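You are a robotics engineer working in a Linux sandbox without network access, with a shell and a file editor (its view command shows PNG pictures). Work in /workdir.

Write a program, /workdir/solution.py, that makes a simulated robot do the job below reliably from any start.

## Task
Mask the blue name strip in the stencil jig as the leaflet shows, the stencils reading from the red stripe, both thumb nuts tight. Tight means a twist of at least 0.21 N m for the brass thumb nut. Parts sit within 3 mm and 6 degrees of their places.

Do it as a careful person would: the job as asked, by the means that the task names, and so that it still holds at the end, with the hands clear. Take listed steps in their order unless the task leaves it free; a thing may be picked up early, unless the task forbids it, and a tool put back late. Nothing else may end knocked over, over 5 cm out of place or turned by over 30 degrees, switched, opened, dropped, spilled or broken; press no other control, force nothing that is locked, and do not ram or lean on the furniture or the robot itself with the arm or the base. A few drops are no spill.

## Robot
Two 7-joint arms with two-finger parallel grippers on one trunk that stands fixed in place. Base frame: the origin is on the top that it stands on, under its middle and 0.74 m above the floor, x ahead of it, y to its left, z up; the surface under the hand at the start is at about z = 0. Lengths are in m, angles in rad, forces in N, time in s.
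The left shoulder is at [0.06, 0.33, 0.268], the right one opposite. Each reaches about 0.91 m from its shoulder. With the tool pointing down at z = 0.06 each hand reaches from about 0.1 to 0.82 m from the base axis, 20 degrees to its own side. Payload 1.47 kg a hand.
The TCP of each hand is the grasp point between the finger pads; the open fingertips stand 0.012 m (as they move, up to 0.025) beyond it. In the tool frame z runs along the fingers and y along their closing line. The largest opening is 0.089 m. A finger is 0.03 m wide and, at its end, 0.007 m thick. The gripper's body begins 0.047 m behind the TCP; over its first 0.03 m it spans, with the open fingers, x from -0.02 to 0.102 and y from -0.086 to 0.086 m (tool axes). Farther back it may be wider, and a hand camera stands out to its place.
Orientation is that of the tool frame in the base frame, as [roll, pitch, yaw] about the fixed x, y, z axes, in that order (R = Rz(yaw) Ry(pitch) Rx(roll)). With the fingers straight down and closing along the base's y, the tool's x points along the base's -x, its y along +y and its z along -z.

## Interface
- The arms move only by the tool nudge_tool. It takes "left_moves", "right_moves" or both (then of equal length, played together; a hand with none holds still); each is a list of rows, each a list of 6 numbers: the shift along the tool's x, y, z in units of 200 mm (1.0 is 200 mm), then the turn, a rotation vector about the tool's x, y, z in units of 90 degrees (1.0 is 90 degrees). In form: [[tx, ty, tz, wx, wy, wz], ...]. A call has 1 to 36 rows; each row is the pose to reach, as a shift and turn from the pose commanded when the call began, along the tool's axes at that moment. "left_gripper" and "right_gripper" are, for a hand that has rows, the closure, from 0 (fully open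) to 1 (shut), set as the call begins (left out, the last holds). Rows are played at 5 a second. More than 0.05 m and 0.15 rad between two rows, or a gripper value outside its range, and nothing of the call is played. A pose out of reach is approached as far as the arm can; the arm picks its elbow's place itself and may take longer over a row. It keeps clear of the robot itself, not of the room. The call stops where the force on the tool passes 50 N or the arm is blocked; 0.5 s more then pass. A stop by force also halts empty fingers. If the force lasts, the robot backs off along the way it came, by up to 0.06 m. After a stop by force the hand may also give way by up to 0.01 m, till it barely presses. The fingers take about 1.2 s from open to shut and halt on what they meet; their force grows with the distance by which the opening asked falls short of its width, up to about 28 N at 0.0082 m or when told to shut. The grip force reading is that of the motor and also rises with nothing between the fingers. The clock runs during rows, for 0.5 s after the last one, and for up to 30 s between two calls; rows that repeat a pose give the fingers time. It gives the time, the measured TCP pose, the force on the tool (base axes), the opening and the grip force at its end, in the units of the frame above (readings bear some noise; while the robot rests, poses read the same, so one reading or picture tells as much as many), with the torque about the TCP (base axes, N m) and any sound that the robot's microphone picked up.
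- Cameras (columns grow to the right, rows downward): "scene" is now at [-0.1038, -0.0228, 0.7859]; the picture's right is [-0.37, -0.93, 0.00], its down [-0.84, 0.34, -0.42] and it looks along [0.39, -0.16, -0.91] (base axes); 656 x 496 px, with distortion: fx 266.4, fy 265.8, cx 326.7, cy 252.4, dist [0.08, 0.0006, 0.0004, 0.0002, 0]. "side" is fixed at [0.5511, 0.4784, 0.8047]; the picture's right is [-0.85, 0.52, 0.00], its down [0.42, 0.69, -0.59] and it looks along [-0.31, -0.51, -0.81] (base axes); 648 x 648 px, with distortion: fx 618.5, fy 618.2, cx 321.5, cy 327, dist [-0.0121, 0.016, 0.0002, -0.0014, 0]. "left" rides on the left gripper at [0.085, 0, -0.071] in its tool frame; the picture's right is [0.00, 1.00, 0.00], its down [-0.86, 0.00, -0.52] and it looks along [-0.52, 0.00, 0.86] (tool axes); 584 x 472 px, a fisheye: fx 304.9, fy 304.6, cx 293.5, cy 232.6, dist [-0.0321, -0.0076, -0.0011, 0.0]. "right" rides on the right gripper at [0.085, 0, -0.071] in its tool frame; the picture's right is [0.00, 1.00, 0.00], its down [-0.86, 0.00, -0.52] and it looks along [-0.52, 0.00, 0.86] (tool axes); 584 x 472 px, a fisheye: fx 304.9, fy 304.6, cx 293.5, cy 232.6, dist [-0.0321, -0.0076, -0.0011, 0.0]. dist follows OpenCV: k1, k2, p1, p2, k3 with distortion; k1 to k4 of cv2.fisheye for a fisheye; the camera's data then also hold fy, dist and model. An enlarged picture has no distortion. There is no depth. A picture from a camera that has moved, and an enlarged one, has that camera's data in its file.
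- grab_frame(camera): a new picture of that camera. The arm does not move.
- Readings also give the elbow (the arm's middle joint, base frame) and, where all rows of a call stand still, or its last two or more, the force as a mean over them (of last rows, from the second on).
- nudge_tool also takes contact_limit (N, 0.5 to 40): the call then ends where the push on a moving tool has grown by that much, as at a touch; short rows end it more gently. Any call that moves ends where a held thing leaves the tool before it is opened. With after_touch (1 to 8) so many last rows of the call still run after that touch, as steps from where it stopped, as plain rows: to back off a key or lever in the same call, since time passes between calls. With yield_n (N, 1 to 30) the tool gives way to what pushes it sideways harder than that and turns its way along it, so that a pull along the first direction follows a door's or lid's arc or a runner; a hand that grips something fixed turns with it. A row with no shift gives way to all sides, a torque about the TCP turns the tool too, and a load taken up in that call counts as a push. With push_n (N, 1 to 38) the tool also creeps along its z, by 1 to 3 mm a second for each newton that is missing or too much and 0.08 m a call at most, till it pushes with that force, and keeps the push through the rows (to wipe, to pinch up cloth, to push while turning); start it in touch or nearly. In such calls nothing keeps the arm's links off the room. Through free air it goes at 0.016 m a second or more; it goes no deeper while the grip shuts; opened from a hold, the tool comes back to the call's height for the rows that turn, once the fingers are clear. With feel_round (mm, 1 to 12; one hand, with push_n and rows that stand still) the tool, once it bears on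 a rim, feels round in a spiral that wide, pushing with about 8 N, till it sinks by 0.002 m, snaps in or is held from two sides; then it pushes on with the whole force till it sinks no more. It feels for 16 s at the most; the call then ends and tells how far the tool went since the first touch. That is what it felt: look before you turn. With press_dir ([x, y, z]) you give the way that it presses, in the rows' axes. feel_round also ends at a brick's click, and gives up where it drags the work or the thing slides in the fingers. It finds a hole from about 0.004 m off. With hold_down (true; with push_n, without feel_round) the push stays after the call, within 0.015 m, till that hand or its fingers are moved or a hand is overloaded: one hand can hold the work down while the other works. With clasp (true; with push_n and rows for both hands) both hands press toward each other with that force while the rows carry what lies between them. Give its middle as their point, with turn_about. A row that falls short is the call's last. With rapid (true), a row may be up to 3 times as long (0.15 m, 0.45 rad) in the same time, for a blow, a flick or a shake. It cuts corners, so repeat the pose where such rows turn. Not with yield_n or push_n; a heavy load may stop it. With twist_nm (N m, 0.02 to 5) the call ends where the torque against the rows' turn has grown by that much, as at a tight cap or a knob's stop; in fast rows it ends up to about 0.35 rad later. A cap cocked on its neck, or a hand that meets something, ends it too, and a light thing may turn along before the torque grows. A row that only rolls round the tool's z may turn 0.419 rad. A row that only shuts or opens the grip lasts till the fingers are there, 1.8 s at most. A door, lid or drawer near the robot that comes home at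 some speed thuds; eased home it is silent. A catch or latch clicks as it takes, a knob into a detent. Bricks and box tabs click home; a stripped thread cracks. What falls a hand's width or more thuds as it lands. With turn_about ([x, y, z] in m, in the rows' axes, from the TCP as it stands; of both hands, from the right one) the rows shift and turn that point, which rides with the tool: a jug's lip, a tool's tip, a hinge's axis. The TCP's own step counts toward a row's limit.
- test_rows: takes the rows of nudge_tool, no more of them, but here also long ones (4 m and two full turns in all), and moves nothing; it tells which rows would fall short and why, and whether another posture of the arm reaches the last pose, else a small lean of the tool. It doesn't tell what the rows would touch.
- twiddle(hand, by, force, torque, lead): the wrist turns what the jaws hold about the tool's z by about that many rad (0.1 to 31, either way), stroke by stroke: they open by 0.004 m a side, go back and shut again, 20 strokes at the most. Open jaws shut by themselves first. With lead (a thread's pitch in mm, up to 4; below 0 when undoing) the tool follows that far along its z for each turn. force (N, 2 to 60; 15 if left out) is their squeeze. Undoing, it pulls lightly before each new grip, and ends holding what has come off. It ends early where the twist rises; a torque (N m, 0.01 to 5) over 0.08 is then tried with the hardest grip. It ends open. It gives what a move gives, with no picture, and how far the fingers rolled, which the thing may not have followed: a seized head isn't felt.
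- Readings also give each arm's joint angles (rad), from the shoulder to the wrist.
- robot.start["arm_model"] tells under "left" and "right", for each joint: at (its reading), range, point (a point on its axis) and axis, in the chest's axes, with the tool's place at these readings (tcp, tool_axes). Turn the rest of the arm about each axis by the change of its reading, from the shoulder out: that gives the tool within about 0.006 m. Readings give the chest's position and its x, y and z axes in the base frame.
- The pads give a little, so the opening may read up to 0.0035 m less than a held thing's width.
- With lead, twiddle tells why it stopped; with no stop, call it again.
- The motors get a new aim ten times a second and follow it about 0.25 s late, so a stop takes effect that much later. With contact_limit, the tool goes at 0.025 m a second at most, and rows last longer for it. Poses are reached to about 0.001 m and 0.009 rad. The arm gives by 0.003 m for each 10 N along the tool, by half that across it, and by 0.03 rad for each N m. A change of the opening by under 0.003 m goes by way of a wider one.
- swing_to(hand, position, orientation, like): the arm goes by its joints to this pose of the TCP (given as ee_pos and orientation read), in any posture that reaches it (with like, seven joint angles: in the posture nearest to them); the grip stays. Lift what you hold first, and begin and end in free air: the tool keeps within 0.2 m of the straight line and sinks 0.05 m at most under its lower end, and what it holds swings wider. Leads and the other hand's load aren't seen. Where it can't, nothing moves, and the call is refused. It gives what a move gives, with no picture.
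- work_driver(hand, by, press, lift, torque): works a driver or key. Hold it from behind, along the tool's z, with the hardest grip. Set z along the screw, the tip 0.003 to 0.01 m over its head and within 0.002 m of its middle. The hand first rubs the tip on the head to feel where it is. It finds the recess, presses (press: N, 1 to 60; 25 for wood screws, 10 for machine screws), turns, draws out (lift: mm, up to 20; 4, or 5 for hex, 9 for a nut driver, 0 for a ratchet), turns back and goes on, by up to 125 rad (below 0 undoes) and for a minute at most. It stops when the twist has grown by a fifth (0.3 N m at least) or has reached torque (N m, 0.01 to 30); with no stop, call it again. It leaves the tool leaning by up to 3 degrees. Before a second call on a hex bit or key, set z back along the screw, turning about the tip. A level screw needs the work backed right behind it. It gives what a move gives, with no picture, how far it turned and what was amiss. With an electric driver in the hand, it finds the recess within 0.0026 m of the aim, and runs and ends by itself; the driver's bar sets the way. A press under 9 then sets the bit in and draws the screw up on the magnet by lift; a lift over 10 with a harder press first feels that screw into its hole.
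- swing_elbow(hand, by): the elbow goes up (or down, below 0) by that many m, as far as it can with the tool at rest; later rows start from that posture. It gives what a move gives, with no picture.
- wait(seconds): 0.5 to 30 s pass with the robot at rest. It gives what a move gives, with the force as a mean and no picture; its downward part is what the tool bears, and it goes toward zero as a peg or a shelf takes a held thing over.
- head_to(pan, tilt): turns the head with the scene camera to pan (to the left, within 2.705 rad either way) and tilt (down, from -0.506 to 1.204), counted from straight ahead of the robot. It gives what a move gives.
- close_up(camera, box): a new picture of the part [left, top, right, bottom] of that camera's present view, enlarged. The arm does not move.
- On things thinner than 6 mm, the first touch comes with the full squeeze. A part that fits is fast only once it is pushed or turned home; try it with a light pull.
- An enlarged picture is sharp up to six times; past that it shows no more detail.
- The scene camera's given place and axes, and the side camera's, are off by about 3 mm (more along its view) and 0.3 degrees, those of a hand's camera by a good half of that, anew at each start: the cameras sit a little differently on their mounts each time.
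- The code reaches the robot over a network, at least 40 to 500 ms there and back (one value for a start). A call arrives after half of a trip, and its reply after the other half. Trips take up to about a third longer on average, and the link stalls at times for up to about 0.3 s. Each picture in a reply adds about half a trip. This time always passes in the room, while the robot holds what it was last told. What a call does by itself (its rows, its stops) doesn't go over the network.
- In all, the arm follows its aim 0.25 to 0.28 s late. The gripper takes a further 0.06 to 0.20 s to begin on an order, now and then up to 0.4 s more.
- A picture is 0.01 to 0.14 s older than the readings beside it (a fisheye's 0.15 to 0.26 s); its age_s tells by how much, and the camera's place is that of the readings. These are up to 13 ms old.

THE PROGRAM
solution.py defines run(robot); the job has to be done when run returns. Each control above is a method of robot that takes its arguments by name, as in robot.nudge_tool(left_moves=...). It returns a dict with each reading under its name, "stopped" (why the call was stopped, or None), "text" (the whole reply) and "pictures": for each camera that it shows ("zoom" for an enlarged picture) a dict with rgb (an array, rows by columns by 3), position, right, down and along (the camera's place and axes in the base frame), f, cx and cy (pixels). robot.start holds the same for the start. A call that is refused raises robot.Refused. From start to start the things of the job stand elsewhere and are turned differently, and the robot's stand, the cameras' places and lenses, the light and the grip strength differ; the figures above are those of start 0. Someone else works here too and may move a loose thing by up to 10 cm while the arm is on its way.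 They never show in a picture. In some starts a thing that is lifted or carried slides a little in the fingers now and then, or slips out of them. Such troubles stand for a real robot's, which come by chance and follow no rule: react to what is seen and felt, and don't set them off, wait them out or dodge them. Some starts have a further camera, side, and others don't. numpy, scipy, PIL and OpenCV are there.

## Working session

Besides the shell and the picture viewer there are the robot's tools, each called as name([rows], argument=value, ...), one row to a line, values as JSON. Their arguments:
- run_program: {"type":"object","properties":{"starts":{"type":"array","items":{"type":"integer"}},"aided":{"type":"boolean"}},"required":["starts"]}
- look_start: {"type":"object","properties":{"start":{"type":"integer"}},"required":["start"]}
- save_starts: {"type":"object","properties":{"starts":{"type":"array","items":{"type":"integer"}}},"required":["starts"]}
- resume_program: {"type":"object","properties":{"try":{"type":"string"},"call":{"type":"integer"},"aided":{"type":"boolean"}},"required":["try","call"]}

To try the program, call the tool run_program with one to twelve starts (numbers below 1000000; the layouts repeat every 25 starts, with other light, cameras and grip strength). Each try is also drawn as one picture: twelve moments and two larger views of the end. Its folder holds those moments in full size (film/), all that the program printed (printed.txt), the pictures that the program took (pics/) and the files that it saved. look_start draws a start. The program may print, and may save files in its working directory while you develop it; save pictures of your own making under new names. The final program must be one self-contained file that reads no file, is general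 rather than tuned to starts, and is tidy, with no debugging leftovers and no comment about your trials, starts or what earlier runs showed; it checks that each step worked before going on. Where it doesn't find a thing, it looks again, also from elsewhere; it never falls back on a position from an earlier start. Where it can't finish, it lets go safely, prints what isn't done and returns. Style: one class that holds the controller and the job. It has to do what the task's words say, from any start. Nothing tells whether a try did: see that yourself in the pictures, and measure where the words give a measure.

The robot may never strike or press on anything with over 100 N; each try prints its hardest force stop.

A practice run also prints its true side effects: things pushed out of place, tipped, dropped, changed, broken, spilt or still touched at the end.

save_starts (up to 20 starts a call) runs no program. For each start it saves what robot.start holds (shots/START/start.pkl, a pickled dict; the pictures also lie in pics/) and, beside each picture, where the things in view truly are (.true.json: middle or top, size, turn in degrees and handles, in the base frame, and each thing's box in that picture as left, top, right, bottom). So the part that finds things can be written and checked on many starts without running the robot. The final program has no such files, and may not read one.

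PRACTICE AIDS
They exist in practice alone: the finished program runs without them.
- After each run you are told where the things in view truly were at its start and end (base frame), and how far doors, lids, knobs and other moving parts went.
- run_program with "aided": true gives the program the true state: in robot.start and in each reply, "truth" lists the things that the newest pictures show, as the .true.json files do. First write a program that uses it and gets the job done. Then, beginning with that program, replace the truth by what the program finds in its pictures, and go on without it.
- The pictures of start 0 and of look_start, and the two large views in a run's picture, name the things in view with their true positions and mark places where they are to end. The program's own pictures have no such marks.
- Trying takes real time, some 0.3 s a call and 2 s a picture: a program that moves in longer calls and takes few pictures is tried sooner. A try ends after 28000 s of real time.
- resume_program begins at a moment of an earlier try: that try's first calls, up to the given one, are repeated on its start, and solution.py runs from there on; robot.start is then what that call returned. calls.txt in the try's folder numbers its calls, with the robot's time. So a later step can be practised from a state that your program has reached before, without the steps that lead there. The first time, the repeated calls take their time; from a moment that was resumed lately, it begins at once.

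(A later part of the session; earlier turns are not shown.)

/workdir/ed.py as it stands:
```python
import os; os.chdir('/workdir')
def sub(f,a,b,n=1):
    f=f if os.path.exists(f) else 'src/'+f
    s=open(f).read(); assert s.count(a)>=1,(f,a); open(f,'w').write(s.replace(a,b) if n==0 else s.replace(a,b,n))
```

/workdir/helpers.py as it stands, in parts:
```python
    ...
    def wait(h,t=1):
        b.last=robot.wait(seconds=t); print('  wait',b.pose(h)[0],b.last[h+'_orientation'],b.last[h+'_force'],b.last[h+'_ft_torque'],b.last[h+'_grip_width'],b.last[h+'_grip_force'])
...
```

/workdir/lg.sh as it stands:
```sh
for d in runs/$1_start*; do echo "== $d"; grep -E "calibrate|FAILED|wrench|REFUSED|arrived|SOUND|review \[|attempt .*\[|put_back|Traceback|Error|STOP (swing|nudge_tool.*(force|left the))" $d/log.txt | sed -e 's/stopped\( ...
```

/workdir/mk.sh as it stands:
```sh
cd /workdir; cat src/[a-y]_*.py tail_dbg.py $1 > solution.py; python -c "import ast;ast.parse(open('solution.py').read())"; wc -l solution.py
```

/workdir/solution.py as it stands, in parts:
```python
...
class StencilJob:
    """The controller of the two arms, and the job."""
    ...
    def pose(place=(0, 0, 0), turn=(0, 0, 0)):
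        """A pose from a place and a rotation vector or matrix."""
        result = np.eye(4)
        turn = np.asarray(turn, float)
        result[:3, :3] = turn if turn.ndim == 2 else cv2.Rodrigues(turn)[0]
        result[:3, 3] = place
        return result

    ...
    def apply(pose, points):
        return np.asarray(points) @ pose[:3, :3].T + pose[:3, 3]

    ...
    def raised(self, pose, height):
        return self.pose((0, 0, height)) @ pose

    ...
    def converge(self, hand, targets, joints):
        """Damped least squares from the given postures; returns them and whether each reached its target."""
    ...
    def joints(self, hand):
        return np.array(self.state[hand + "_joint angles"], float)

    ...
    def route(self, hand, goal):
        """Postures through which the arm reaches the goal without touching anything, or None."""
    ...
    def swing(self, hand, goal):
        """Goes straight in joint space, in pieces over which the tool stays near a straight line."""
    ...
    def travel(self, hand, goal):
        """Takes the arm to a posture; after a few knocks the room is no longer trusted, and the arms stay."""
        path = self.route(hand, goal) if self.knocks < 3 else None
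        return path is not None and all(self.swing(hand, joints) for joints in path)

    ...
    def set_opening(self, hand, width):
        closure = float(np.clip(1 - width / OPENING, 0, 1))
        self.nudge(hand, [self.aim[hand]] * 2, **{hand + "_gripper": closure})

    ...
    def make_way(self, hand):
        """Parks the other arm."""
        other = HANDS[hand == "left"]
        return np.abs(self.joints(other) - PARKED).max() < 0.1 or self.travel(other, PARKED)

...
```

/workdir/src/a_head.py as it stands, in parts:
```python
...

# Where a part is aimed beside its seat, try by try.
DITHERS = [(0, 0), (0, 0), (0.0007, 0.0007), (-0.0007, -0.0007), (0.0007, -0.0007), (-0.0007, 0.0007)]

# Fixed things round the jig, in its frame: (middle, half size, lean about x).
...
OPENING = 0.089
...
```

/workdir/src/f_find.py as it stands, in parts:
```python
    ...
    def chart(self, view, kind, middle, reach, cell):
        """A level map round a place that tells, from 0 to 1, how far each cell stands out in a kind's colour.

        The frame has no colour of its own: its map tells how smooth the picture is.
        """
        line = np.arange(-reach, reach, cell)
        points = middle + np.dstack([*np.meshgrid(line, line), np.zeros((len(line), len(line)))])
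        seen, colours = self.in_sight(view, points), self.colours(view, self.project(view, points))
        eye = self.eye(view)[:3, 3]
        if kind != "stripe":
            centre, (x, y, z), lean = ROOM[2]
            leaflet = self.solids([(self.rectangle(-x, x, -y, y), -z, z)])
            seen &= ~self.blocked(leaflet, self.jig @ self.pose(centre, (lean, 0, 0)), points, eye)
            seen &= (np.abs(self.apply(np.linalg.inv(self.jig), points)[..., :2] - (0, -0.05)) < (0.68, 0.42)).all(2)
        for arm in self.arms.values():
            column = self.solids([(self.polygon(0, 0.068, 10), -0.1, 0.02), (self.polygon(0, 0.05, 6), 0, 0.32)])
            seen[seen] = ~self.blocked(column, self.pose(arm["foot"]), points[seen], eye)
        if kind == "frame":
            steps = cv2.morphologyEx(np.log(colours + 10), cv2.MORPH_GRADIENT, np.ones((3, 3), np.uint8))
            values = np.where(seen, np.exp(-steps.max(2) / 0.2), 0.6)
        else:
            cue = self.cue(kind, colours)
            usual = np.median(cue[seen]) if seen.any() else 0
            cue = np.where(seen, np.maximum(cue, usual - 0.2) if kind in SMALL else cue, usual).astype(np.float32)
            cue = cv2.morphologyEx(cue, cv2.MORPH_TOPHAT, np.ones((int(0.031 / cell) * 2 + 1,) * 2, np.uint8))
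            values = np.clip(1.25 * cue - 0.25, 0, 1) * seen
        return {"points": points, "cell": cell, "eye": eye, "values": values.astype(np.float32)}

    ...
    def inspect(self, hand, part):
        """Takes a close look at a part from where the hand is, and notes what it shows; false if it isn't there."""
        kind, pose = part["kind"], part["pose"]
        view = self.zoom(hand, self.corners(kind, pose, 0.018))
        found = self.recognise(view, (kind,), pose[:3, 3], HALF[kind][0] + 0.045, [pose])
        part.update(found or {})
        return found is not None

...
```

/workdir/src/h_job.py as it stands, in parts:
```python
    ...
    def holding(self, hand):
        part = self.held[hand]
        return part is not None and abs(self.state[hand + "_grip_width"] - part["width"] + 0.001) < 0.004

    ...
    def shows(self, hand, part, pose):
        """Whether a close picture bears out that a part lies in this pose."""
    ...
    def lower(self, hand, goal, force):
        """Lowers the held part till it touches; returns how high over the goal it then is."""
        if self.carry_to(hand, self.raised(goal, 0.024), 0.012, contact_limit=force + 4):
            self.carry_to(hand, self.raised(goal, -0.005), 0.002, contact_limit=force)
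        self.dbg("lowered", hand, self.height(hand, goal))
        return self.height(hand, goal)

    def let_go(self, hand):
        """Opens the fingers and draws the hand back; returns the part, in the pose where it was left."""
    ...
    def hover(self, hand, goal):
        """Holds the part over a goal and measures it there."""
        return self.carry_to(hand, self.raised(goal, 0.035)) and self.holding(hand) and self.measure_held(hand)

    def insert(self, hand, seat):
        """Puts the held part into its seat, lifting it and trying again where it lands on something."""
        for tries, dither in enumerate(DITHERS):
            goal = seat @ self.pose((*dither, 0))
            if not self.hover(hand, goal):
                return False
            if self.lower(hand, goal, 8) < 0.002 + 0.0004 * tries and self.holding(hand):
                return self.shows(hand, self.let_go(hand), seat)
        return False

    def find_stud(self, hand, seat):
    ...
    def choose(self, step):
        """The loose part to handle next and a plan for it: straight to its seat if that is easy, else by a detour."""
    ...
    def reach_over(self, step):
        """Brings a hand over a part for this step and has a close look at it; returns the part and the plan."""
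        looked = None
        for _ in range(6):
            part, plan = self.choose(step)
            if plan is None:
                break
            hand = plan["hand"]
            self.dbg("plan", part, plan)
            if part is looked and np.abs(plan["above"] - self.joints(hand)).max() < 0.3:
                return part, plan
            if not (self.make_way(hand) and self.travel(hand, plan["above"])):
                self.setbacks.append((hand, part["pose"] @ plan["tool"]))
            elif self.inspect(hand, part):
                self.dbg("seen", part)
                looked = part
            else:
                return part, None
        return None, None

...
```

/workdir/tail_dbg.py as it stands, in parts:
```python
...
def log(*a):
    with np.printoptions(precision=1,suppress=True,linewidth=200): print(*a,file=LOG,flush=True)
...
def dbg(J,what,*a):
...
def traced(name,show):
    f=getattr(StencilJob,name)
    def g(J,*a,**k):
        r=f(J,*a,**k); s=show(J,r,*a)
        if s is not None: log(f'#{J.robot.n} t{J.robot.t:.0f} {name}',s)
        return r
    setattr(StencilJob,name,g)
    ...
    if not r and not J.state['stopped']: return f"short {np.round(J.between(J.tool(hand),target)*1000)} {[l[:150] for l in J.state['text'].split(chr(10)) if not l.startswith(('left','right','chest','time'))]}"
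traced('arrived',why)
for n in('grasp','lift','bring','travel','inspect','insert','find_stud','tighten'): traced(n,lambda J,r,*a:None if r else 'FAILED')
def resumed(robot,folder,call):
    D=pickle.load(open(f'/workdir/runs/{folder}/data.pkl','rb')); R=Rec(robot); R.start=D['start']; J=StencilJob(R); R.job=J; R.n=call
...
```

View /workdir/runs/027_start98/film.png

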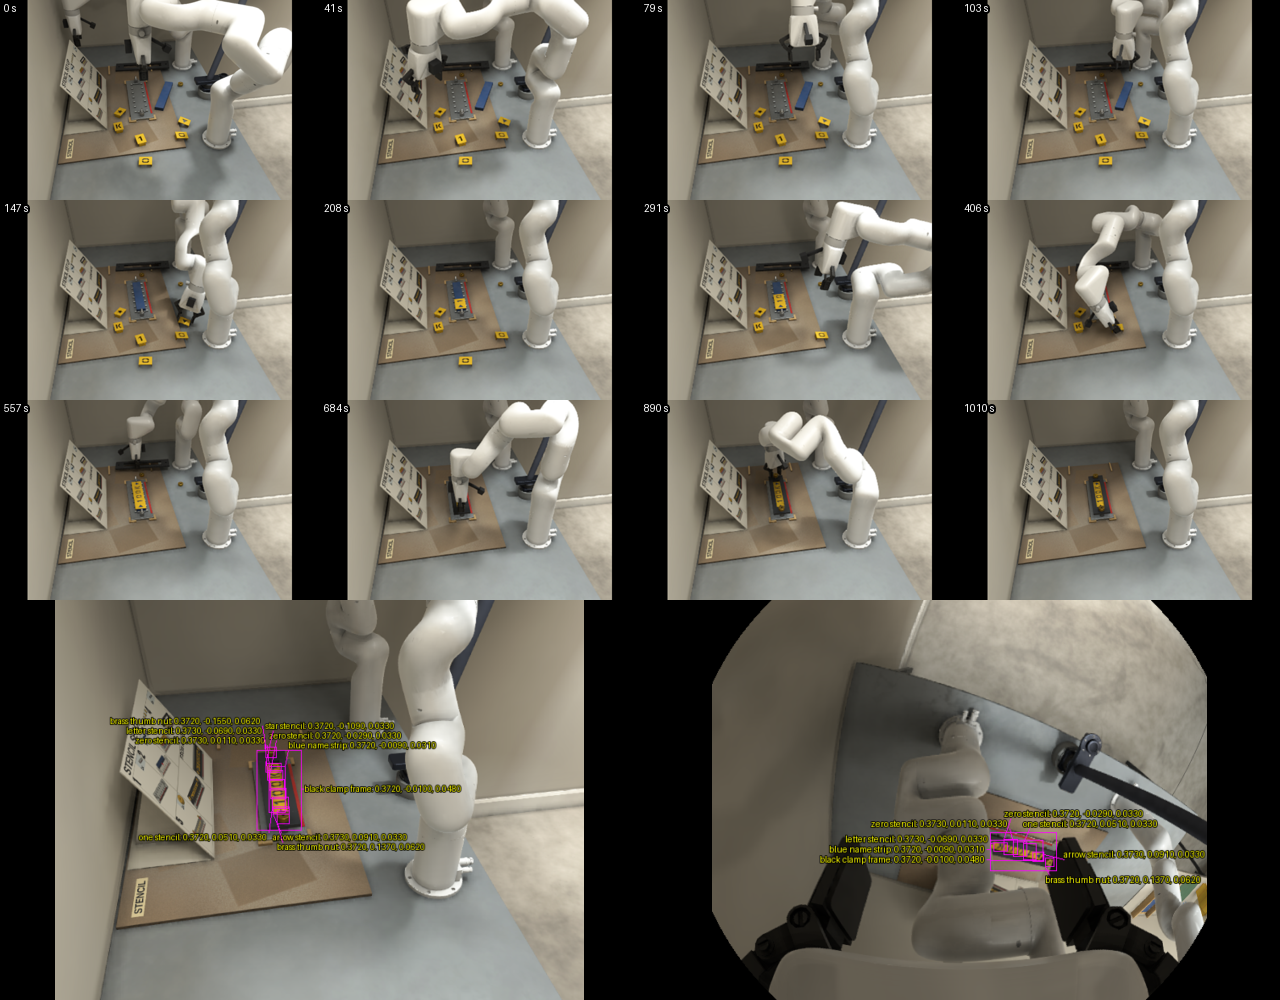

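```bash
cd /workdir; echo 11; awk '/#21[5-9] |#22[0-9] |#23[0-9] |#24[0-9] /' runs/027_start11/log.txt | cut -c1-160; grep wrench runs/027_start11/log.txt; grep lifted runs/027_start11/log.txt | head -3; echo 50010; awk '/#(10[0-9]|11[0-9]|12[0-9]|13[0-9]|14[0-9]) /' runs/027_start50010/log.txt | cut -c1-160; for s in 50010 60012 3003; do echo $s; grep -E " lowered | held |attempt" runs/027_start$s/log.txt | grep -B1 -A2 -E "lowered ([2-9]|[1-9][0-9])\." | cut -c1-130; done
```

```text
11
#216 t396 seen frame 0.81 0.58 err [ 0.2 -0.9 -0.7] black tilt 2/2
#216 t396 plan frame right direct 0.51 [ 335.2 -336.9   19.3]
#220 t403 shows frame 0.76 [-0.  -0.5  0.2  0.2]
#223 t411 lifted [-1.4, -0.5, 6.9] 3.9
#224 t413 lift FAILED
#224 t413 attempt frame [[0.364, -0.343, 0.0]]
#228 t416 scan right known 10 doubtful []
#228 t416 survey nut:0.89/0.95 nut:0.89/0.93 frame:0.75/0.39
#231 t423 shows arrow 0.88 [0.8 0.2 0.4 7.9]
#232 t423 shows one 0.91 [ 1.3 -0.2  0.5  1.2]
#233 t423 shows zero 0.94 [-0.8  0.2  0.4  2.2]
#234 t423 shows zero 0.93 [ 0.6 -0.2  0.3  0.8]
#235 t423 shows letter 0.84 [0.2 0.  0.3 0.7]
#236 t423 shows star 0.84 [ 1.   0.3  0.3 -0. ]
#236 t423 review None
#236 t423 plan frame right direct 1.28 [ 331.1 -344.5   14.2]
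#239 t432 seen frame 0.79 0.41 err [ 0.2 -0.5 -0.9] black tilt 2/2
#239 t432 plan frame right direct 0.57 [ 331.2 -342.5   19.1]
#243 t440 shows frame 0.72 [-0.1  0.3  0.3 -0.7]
#246 t447 lifted [0.7, -0.1, -1.4] 20.1
#303 t701 wrench [0, 0.28, 0.2, 0.11, 0.05, 0.08, 0.28, 0.14, 0.15, 0.08, 0.16, 0.24, 0.19, 0.1, 0.08, 0.15, 0.24, 0.17]
#346 t922 wrench [0, 0.21, 0.18, 0.1, 0.02, 0.18, 0.28, 0.11, 0.09, 0.07, 0.29, 0.22, 0.14, 0.1, 0.02, 0.32, 0.25, 0.18]
#59 t106 lifted [0.6, 0.5, -1.0] 19.8
#79 t144 lifted [0.1, -0.6, 0.2] 19.5
#102 t190 lifted [0.0, 0.1, 0.6] 19.7
50010
#102 t166 seen one 0.95 0.81 err [-1.1 -0.5  0.4] one tilt 1/0
#102 t166 plan one left direct 0.34 [175.9 -63.5  10.4]
#105 t169 seen one 0.95 0.81 err [-1.4 -0.2  0.6] one tilt 1/0
#105 t169 plan one left direct 0.34 [175.6 -63.2  10.6]
#108 t173 seen one 0.95 0.80 err [-1.4 -0.3  0.6] one tilt 1/0
#108 t173 plan one left direct 0.34 [175.6 -63.3  10.6]
#111 t176 seen one 0.95 0.80 err [-1.4 -0.3  0.6] one tilt 1/0
#111 t176 plan one left direct 0.34 [175.6 -63.3  10.6]
#114 t180 seen one 0.95 0.81 err [-1.3 -0.3  0.7] one tilt 1/0
#114 t180 plan one left direct 0.34 [175.7 -63.3  10.7]
#117 t183 seen one 0.95 0.77 err [-1.4 -0.3  0.5] one tilt 1/0
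#117 t183 attempt one []
#134 t187 scan left known 9 doubtful [[-0.08, -0.12, 0.01], [-0.08, -0.17, 0.01], [-0.08, 0.03, 0.01], [-0.07, -0.09, 0.01], [0.19, 0.18, 0.01], [0.15, 0.16, 0.
#140 t215 scan right known 10 doubtful []
#140 t215 survey zero:0.82/0.89 one:0.92/0.95 letter:0.92/0.86 zero:0.95/0.88 star:0.87/0.74 nut:0.76/0.91 nut:0.89/0.96 frame:0.83/0.57
#140 t215 plan one left direct 0.89 [179.4 -60.3  14.7]
#147 t233 seen one 0.95 0.79 err [-1.1 -0.3  0.4] one tilt 1/0
#147 t233 plan one left direct 0.32 [175.9 -63.3  10.4]
50010
#89 t147 held 0.84 n1 [0.1 0.5 2.8] [-6.9 -7.5 -6.6] err [-1.1  0.2  0.4] arrow tilt 1/0 w 0.0533
#91 t151 lowered 16.7 [ 0.6  0.  -0.8] [ 3.  0. -2.]
#93 t152 held 0.88 n1 [-0.   0.1 -0. ] [-3.4  0.8 -3. ] err [-0.9  0.3  0.9] arrow tilt 0/1 w 0.0533
#95 t157 lowered 1.1 [0.3 0.3 1.3] [ 2.  3. -1.]
--
#158 t252 held 0.84 n1 [ 0.6  0.  -0.6] [15.6  5.6  7.9] err [-0.4 -0.9  0.7] one tilt 1/1 w 0.0531
#160 t258 lowered 3.5 [1.4 0.1 0.8] [ 0.  1. -3.]
#162 t259 held 0.82 n1 [-0.1  0.1  0.1] [-0.2  0.1 -0.9] err [-0.2 -0.6  0.3] one tilt 0/1 w 0.0531
#164 t264 lowered 3.8 [0.7 0.2 0.7] [4. 7. 3.]
#166 t265 held 0.82 n1 [ 0.  0. -0.] [1.2 0.8 2. ] err [ 0.2 -0.2  0.4] one tilt 0/1 w 0.0531
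#168 t271 lowered 3.1 [0.8 0.4 0.4] [ 0.  1. -1.]
#170 t272 held 0.83 n1 [-0. -0.  0.] [ 0.2 -0.3  0.5] err [-0.  -0.2  0.2] one tilt 0/1 w 0.0531
#172 t278 lowered 4.3 [ 0.9 -1.7  0.9] [-5.  2.  6.]
#174 t279 held 0.82 n1 [-0.1  0.1  0.1] [-3.  -0.6 -2.7] err [-0.3 -0.7  0.7] one tilt 0/1 w 0.0531
#176 t284 lowered 2.9 [ 0.7  0.  -0.1] [ 0. -1.  1.]
#180 t288 attempt one ok
#199 t326 held 0.89 n1 [-1.   1.2  3.2] [-0.2 -5.3  0.2] err [ 0.4 -0.2  0.3] zero tilt 0/0 w 0.0531
--
#272 t456 held 0.88 n1 [0.3 1.2 0.3] [-1.7  0.1 -5.8] err [ 0.3 -0.2 -0.4] star tilt 0/1 w 0.0534
#274 t462 lowered 2.5 [ 0.2 -0.7 -0.5] [ 1. -1.  1.]
#276 t463 held 0.87 n1 [-0.1  0.   0.1] [-1.7 -2.   0.3] err [ 0.4 -0.2 -0.1] star tilt 0/1 w 0.0534
#278 t468 lowered 0.5 [-0.5  0.7  1.5] [-2. -1.  2.]
--
#371 t760 held 0.66 n18 [3.5 0.3 0.1] [ 3.7 25.5  0.4] err [-0.5 -2.8  3.5] brass tilt 1/0 w 0.0286
#373 t765 lowered 6.6 [-0.1  0.7  1.2] [4. 3. 3.]
  #374 STOP nudge_tool stopped in row 2 (left hand): it sank and bears again, or is held from two sides; the commanded pose is now
#401 t960 attempt nut ok
60012
#62 t102 held 0.88 n1 [-0.9 -0.1  0.3] [-0.8 -5.6  3.7] err [0.9 1.1 0.9] blue tilt 0/1 w 0.0439
#64 t107 lowered 9.1 [-0.8 -0.5 -0.3] [ 4. -1. -6.]
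#66 t108 held 0.86 n1 [-0.  -0.   0.1] [-0.6  1.1  0. ] err [0.4 0.8 1.2] blue tilt 0/0 w 0.0439
#68 t112 lowered 10.1 [ 0.4 -0.5 -0.7] [-8.  2.  1.]
#70 t113 held 0.88 n1 [-0.   0.   0.1] [-0.6  1.2 -0.1] err [0.9 0.2 0.3] blue tilt 0/1 w 0.0439
#72 t119 lowered 1.4 [ 0.8 -1.9  0.2] [19. -3. -4.]
--
#93 t154 held 0.86 n1 [-1.8 -1.   1.2] [ 4.2 -1.5 -1.2] err [ 1.   0.6 -0.7] arrow tilt 0/1 w 0.0531
#95 t158 lowered 14.9 [-0.6 -0.5  0. ] [ 1. -4. -1.]
#97 t159 held 0.88 n1 [-0.1 -0.   0.1] [ 1.5 -0.7  1. ] err [ 1.1  0.9 -1.1] arrow tilt 0/1 w 0.0531
#99 t164 lowered -0.5 [-0.3  0.8  0.8] [1. 3. 1.]
--
#117 t189 held 0.84 n1 [-0.7 -1.1  0.5] [-3.4 -0.5 -3.1] err [ 1.2  0.5 -0.1] one tilt 0/1 w 0.053
#119 t194 lowered 2.7 [-1.1 -0.2  1.4] [0. 1. 1.]
#121 t196 held 0.85 n1 [ 0.1 -0.  -0.1] [-2.8  1.  -2.5] err [ 0.8  1.  -0.8] one tilt 0/1 w 0.053
#123 t201 lowered 3.2 [0.  1.1 1. ] [3. 3. 3.]
#125 t202 held 0.85 n1 [0. 0. 0.] [-1.   1.  -0.7] err [ 1.7  0.8 -0.5] one tilt 0/1 w 0.053
#127 t207 lowered 0.0 [-1.1  0.   0.6] [2. 6. 5.]
--
#213 t353 held 0.89 n1 [-1.  -1.   0.1] [-3.   5.7 -1.2] err [-0.8  0.3 -0.2] star tilt 0/0 w 0.053
#215 t357 lowered 16.7 [0.5 0.3 0.6] [-3.  3.  0.]
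#217 t358 held 0.88 n1 [-0. -0. -0.] [ 0.4  0.4 -0.3] err [-0.4  0.6 -0.2] star tilt 0/0 w 0.053
#219 t363 lowered -0.3 [-1.1 -1.6  0. ] [-7. -4. -6.]
--
#273 t445 held 0.71 n18 [-1.5  0.2 -0.1] [ -2.1 -55.7  28.7] err [ 0.9 -0.1 -0.2] brass tilt 3/1 w 0.0288
#275 t450 lowered 3.0 [0.  0.2 1.7] [-2.  3.  0.]
  #276 STOP nudge_tool stopped in row 2 (right hand): it sank and bears again, or is held from two sides; the commanded pose is no
#287 t630 attempt nut ok
#301 t652 held 0.72 n18 [-1.9  0.1 -0.1] [  9.4 -61.8  -1.8] err [ 0.   0.2 -0.4] brass tilt 3/2 w 0.0287
#303 t657 lowered 2.9 [-1.2  0.1  0.2] [-3.  0.  1.]
  #304 STOP nudge_tool stopped in row 2 (right hand): it sank and bears again, or is held from two sides; the commanded pose is no
#331 t849 attempt nut ok
3003
#143 t241 held 0.89 n1 [-0.3  0.2  0.4] [ 1.9 -0.9  2. ] err [ 1.   0.3 -0.2] zero tilt 0/1 w 0.0533
#145 t246 lowered 2.0 [ 0.2 -1.  -0.9] [-5.  2.  5.]
#147 t247 held 0.86 n1 [-0.1  0.  -0. ] [-2.3 -4.2  0.8] err [ 1.  -0.2 -0.3] zero tilt 0/0 w 0.0533
#149 t252 lowered 3.7 [ 0.8 -1.8  0.7] [-7. -1. -3.]
#151 t254 held 0.87 n1 [ 0. -0. -0.] [0.7 0.2 0.9] err [1.1 0.2 0.1] zero tilt 0/1 w 0.0533
#153 t259 lowered 0.2 [-0.7  0.   1.1] [-4.  1.  0.]
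--
#238 t411 held 0.90 n1 [-0.3  0.2  0.3] [-1.3 -4.8  2. ] err [ 0.2  0.1 -0.6] star tilt 0/1 w 0.0531
#240 t416 lowered 2.4 [ 0.  -1.5  0.2] [-6.  4.  5.]
#242 t417 held 0.89 n1 [ 0.  0. -0.] [1.2 0.5 0.8] err [ 0.2 -0.5  0.2] star tilt 1/1 w 0.0531
#244 t423 lowered 3.4 [-0.5 -0.5  1.1] [-1.  0. -3.]
#246 t424 held 0.89 n1 [-0. -0.  0.] [ 0.4 -0.3  0.1] err [ 0.8  0.3 -0.6] star tilt 0/1 w 0.0531
#248 t428 lowered 16.5 [-0.8 -0.2  1.8] [-1.  4. -3.]
#250 t428 held 0.89 n1 [-0.  0.  0.] [-0.3  0.3  0.3] err [ 1.  -0.2 -0.1] star tilt 0/1 w 0.0531
#252 t434 lowered 2.2 [ 0.5 -2.7 -1. ] [-8. -5.  3.]
#256 t438 attempt star ok
#279 t470 held 0.83 n1 [0.9 0.1 1.1] [ 7.4 -5.6 -0.8] err [ 0.6  0.5 -0.5] black tilt 1/1 w 0.0799
--
#304 t519 held 0.79 n18 [ 0.8  0.1 -0.1] [ 10.6 -22.1  -0.8] err [ 0.6  1.  -0.1] brass tilt 2/1 w 0.0287
#306 t524 lowered 2.1 [0.6 0.6 0. ] [0. 2. 0.]
  #307 STOP nudge_tool stopped in row 2 (left hand): it sank and bears again, or is held from two sides; the commanded pose is now
#334 t718 attempt nut ok
```

```bash
cd /workdir; echo 7;  awk '/#(27[0-9]|28[0-9]|29[0-9]|3[0-6][0-9]) /' runs/027_start7/log.txt | cut -c1-160; echo 98; awk '/#(13[0-9]|1[4-9][0-9]|20[0-9]) /' runs/027_start98/log.txt | cut -c1-160
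```

```text
7
#270 t649 wrench [0, 0.31, 0.24, 0.16, 0.1, 0.24, 0.36, 0.24, 0.17, 0.12, 0.18, 0.36, 0.26, 0.19, 0.13, 0.28, 0.33, 0.27]
#274 t654 shows nut 0.61 [  0.3  -1.1  -0.5 118.4]
#274 t654 attempt nut ok
#274 t654 plan nut left direct 0.91 [ 134.8 -196.5    8.5]
#284 t676 seen nut 0.76 0.94 err [-1.  -0.3 -0.5] brass tilt 0/0
#284 t676 plan nut left DETOUR 1.41 [ 134.  -198.3    8.5]
#287 t682 seen nut 0.75 0.90 err [-0.2 -0.7  0.2] brass tilt 5/0
#287 t682 plan nut left direct 0.31 [ 134.8 -198.7    9.2]
#290 t685 seen nut 0.76 0.89 err [-1.1 -0.1 -0.5] brass tilt 0/0
#290 t685 plan nut left DETOUR 0.76 [ 133.9 -198.1    8.5]
#294 t692 seen nut 0.83 0.93 err [ 0.1 -0.5 -0.3] brass tilt 1/0
#294 t692 plan nut left DETOUR 1.31 [ 135.1 -198.5    8.7]
#297 t697 seen nut 0.91 0.96 err [-0.1 -0.6 -0.4] brass tilt 1/0
#297 t697 plan nut left DETOUR 1.22 [ 134.9 -198.6    8.6]
#300 t701 seen nut 0.89 0.96 err [ 0.  -0.7 -0.4] brass tilt 1/0
#300 t701 attempt nut []
#304 t706 scan left known 10 doubtful []
#304 t706 survey nut:0.92/0.95
#304 t706 plan nut left direct 0.49 [ 133.6 -197.7    8.6]
#307 t713 seen nut 0.76 0.93 err [-0.7 -0.1 -0.4] brass tilt 0/0
#307 t713 plan nut left DETOUR 1.26 [ 134.3 -198.1    8.6]
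#311 t721 seen nut 0.89 0.94 err [-0.2 -0.3 -0.4] brass tilt 1/0
#311 t721 plan nut left DETOUR 1.42 [ 134.8 -198.3    8.6]
#314 t726 seen nut 0.91 0.97 err [-0.1 -0.1 -0.4] brass tilt 1/0
#314 t726 plan nut left direct 0.5 [ 134.9 -198.1    8.6]
#317 t730 seen nut 0.81 0.94 err [ 0.2 -0.6 -0.3] brass tilt 2/0
#317 t730 plan nut left DETOUR 1.27 [ 135.2 -198.6    8.7]
#321 t737 seen nut 0.89 0.97 err [-0.  -0.7 -0.4] brass tilt 1/0
#321 t737 plan nut left DETOUR 1.16 [ 135.  -198.7    8.6]
#325 t744 shows nut 0.86 [ -1.4  -0.1   1.  -10.1]
#328 t752 lifted [-0.4, 0.7, -1.0] 24.8
#332 t759 held 0.83 n1 [ 0.1  0.5 -0.1] [ -9.  -21.8   6. ] err [-1.  -0.7 -0.4] brass tilt 1/1 w 0.0288
#334 t767 lowered 0.3 [-0.6  0.   0.7] [3. 1. 1.]
#338 t771 attempt nut ok
#338 t771 plan nut left direct 0.12 [ 252.1 -210.3   17.7]
#341 t775 seen nut 0.74 0.90 err [-0.9  0.2 -0.4] brass tilt 1/0
#341 t775 plan nut left direct 0.03 [ 252.1 -209.8   17.6]
#345 t782 shows nut 0.63 [  0.2  -0.5  -0.5 -10.8]
#348 t789 lifted [-0.5, 0.1, -1.1] 25.0
#352 t794 held 0.78 n18 [0.9 0.4 0. ] [ 1.5 31.8 18.2] err [ 0.  -0.4 -0. ] brass tilt 2/1 w 0.0287
#354 t800 lowered 0.4 [ 0.4 -0.3  1.1] [-4. -4. -2.]
#355 t863 twiddle 5.8 [ 0.3 -0.1  0.7] [ 2. -2.  0.]
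#356 t925 twiddle 3.9 [ 0.6 -0.5 -0.3] [0. 2. 0.]
  #357 STOP twiddle the twist at the wrist rose to the torque asked for
#357 t959 twiddle 2.7 [ 0.9 -0.1  0.1] [1. 0. 2.]
98
#137 t264 seen zero 0.94 0.88 err [ 0.4 -0.6  0.5] zero tilt 11/11
#137 t264 plan zero right direct 1.89 [215.4 301.4  15.5]
#141 t270 shows zero 0.90 [ 0.1  0.4 -0.5  1.1]
#142 t273 arrived short [-0. -0. 15. -1. -1. -1.] []
#144 t276 grasp FAILED
#144 t276 attempt zero [[0.215, 0.301, 0.016]]
#155 t291 scan left known 10 doubtful [[-0.09, 0.11, 0.01], [-0.09, 0.16, 0.01], [-0.09, 0.22, 0.01], [-0.1, 0.25, 0.01]]
#155 t291 survey letter:0.86/0.89 star:0.90/0.86 nut:0.82/0.94 frame:0.85/0.62 nut:0.74/0.89 zero:0.93/0.89
#155 t291 plan zero right direct 3.57 [216.  302.   18.2]
#162 t315 seen zero 0.96 0.79 err [-0.7 -0.4 -0.4] zero tilt 11/11
#162 t315 plan zero right direct 2.72 [214.3 301.6  14.6]
#166 t321 shows zero 0.96 [-0.2  0.1 -0.1  0.2]
#167 t324 arrived short [-0. -1. 16. -0. -2. -2.] []
#169 t327 grasp FAILED
#169 t327 attempt zero [[0.214, 0.302, 0.015]]
#183 t343 scan left known 10 doubtful [[-0.08, 0.16, 0.01], [-0.08, 0.22, 0.01], [-0.08, 0.12, 0.01], [-0.09, 0.25, 0.01], [-0.09, 0.19, 0.01], [-0.06, 0.13, 0.
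#183 t343 survey letter:0.86/0.89 star:0.90/0.86 nut:0.82/0.94 frame:0.85/0.62 nut:0.74/0.89 zero:0.93/0.83
#186 t359 shows arrow 0.87 [-0.4  0.2  0.4 -1.4]
#187 t359 shows one 0.91 [-0.3 -0.3  0.3 -1.2]
#188 t359 shows zero 0.93 [-0.7  0.4  0.3  0.8]
#188 t359 review None
#188 t359 plan zero right DETOUR 2.15 [216.1 302.   18.4]
#196 t381 seen zero 0.95 0.97 err [ 1.5 -0.6  0.2] zero tilt 11/11
#196 t381 plan zero right DETOUR 1.56 [216.5 301.4  15.2]
#200 t388 shows zero 0.89 [0.2 0.2 0.  0.2]
#203 t396 lifted [0.6, 0.1, -0.1] 28.1
#206 t399 held 0.88 n1 [-2.   0.5  1.5] [-10.2  -7.7   5.2] err [-1.7 -0.2  0.2] zero tilt 1/1 w 0.0392
#208 t406 lowered -0.1 [-0.4 -0.3  0.7] [1. 4. 0.]
```

```bash
cd /workdir; python - <<'E'
from ed import sub
sub('h_job.py','''        looked = None
        for _ in range(6):
            part, plan = self.choose(step)
            if plan is None:
                break
            hand = plan["hand"]
            self.dbg("plan", part, plan)
            if part is looked and np.abs(plan["above"] - self.joints(hand)).max() < 0.3:
                return part, plan
            if not (self.make_way(hand) and self.travel(hand, plan["above"])):
                self.setbacks.append((hand, part["pose"] @ plan["tool"]))
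            elif self.inspect(hand, part):
                self.dbg("seen", part)
                looked = part
            else:
''','''        looked = []
        for _ in range(7):
            part, plan = self.choose(step)
            if plan is None:
                break
            hand = plan["hand"]
            self.dbg("plan", part, plan)
            measured = (id(part), hand) in looked
            if measured and np.abs(plan["above"] - self.joints(hand)).max() < 0.3:
                return part, plan
            if not (self.make_way(hand) and self.travel(hand, plan["above"])):
                self.setbacks.append((hand, part["pose"] @ plan["tool"]))
            elif measured:
                return part, plan
            elif self.inspect(hand, part):
                self.dbg("seen", part)
                looked.append((id(part), hand))
            else:
''')
sub('h_job.py','''        for tries, dither in enumerate(DITHERS):
            goal = seat @ self.pose((*dither, 0))
            if not self.hover(hand, goal):
                return False
            if self.lower(hand, goal, 8) < 0.002 + 0.0004 * tries and self.holding(hand):
                return self.shows(hand, self.let_go(hand), seat)
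        return False
''','''        dithers = iter(np.array(DITHERS))
        shift = next(dithers)
        for tries in range(len(DITHERS) - 1):
            goal = self.pose(self.jig[:3, :2] @ shift) @ seat
            if not self.hover(hand, goal):
                return False
            height = self.lower(hand, goal, 8)
            if height < 0.0018 + 0.0003 * tries and self.holding(hand):
                return self.shows(hand, self.let_go(hand), seat)
            on_neighbour = self.held[hand]["kind"] == "stencil" and height < 0.005 and shift[0] < 0.0015
            shift = shift + (0.0007, 0) if on_neighbour else next(dithers)
        return False
''')
sub('a_head.py','''# Where a part is aimed beside its seat, try by try.
DITHERS = [(0, 0), (0, 0), (0.0007, 0.0007), (-0.0007, -0.0007), (0.0007, -0.0007), (-0.0007, 0.0007)]''',
'''# Where a part is aimed beside its seat, try by try.
DITHERS = [(0, 0), (0, 0), (0.0007, 0.0007), (-0.0007, -0.0007), (0.0007, -0.0007), (-0.0007, 0.0007), (0, 0.0014),
           (0, -0.0014), (0, 0)]''')
sub('f_find.py','''< (0.68, 0.42)).all(2)
''','''< (0.68, 0.42)).all(2)
            seen &= points[..., 0] > -0.03
''')
sub('tail_dbg.py',"traced('arrived',why)\n","""traced('arrived',why)
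traced('swing',lambda J,r,h,q:f'POSTURE {h} {np.round(q,2).tolist()} got {np.round(J.joints(h),2).tolist()}' if r and np.abs(J.joints(h)-q).max()>0.15 else None)
""")
E
cat > x4.py <<'E'

# practice only: lets parts fall on the way, to exercise the recovery
_bring=StencilJob.bring
DROP={'strip':0.4,'stencil':0.3,'frame':0.5,'nut':0.5}
def bring(J,plan):
    if not hasattr(J,'rng'): J.rng=np.random.default_rng(int(abs(J.robot.start['left_ee_pos'][1])*1e5)); J.drops=Counter()
    hand=plan['hand']; kind=J.held[hand]['kind']
    if J.rng.random()>DROP[kind] or J.drops[kind]>=(2 if kind=='stencil' else 1): return _bring(J,plan)
    tool=J.raised(plan['goal'],0.06)@np.linalg.inv(J.held[hand]['in_hand'])
    q,ok=J.converge(hand,tool[None],plan['there'][None]); path=J.route(hand,q[0]) if ok[0] else None
    if path is None: return False
    for p in path[:-1]: J.swing(hand,p)
    f=J.rng.uniform(0.35,1.0); J.swing(hand,J.joints(hand)+f*(path[-1]-J.joints(hand)))
    if not J.holding(hand): return False
    J.drops[kind]+=1
    p=J.apply(np.linalg.inv(J.jig),(J.tool(hand)@J.held[hand]['in_hand'])[:3,3])
    J.set_opening(hand,min(J.held[hand]['width']+0.012,OPENING)); J.state=J.robot.wait(seconds=1); J.set_opening(hand,0.0)
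    log(f'#{J.robot.n} t{J.robot.t:.0f} DROPTEST',J.held[hand]['name'],f'{f:.2f}',p*1000)
    return False
StencilJob.bring=bring
E
sed -i 's/calibrate|FAILED/DROPTEST|POSTURE|calibrate|FAILED/' lg.sh
sh mk.sh x4.py; python -c "
import solution"; grep -n "lost = lost or" -B8 -A8 solution.py | head -5
```

```text
1545 solution.py
1420-        """Works through the leaflet, and looks for the parts again after whatever goes amiss."""
1421-        tries = Counter()
1422-        self.survey()
1423-        while self.steps_left() and tries[self.steps_left()[0]] < 10:
1424-            step = self.steps_left()[0]
```

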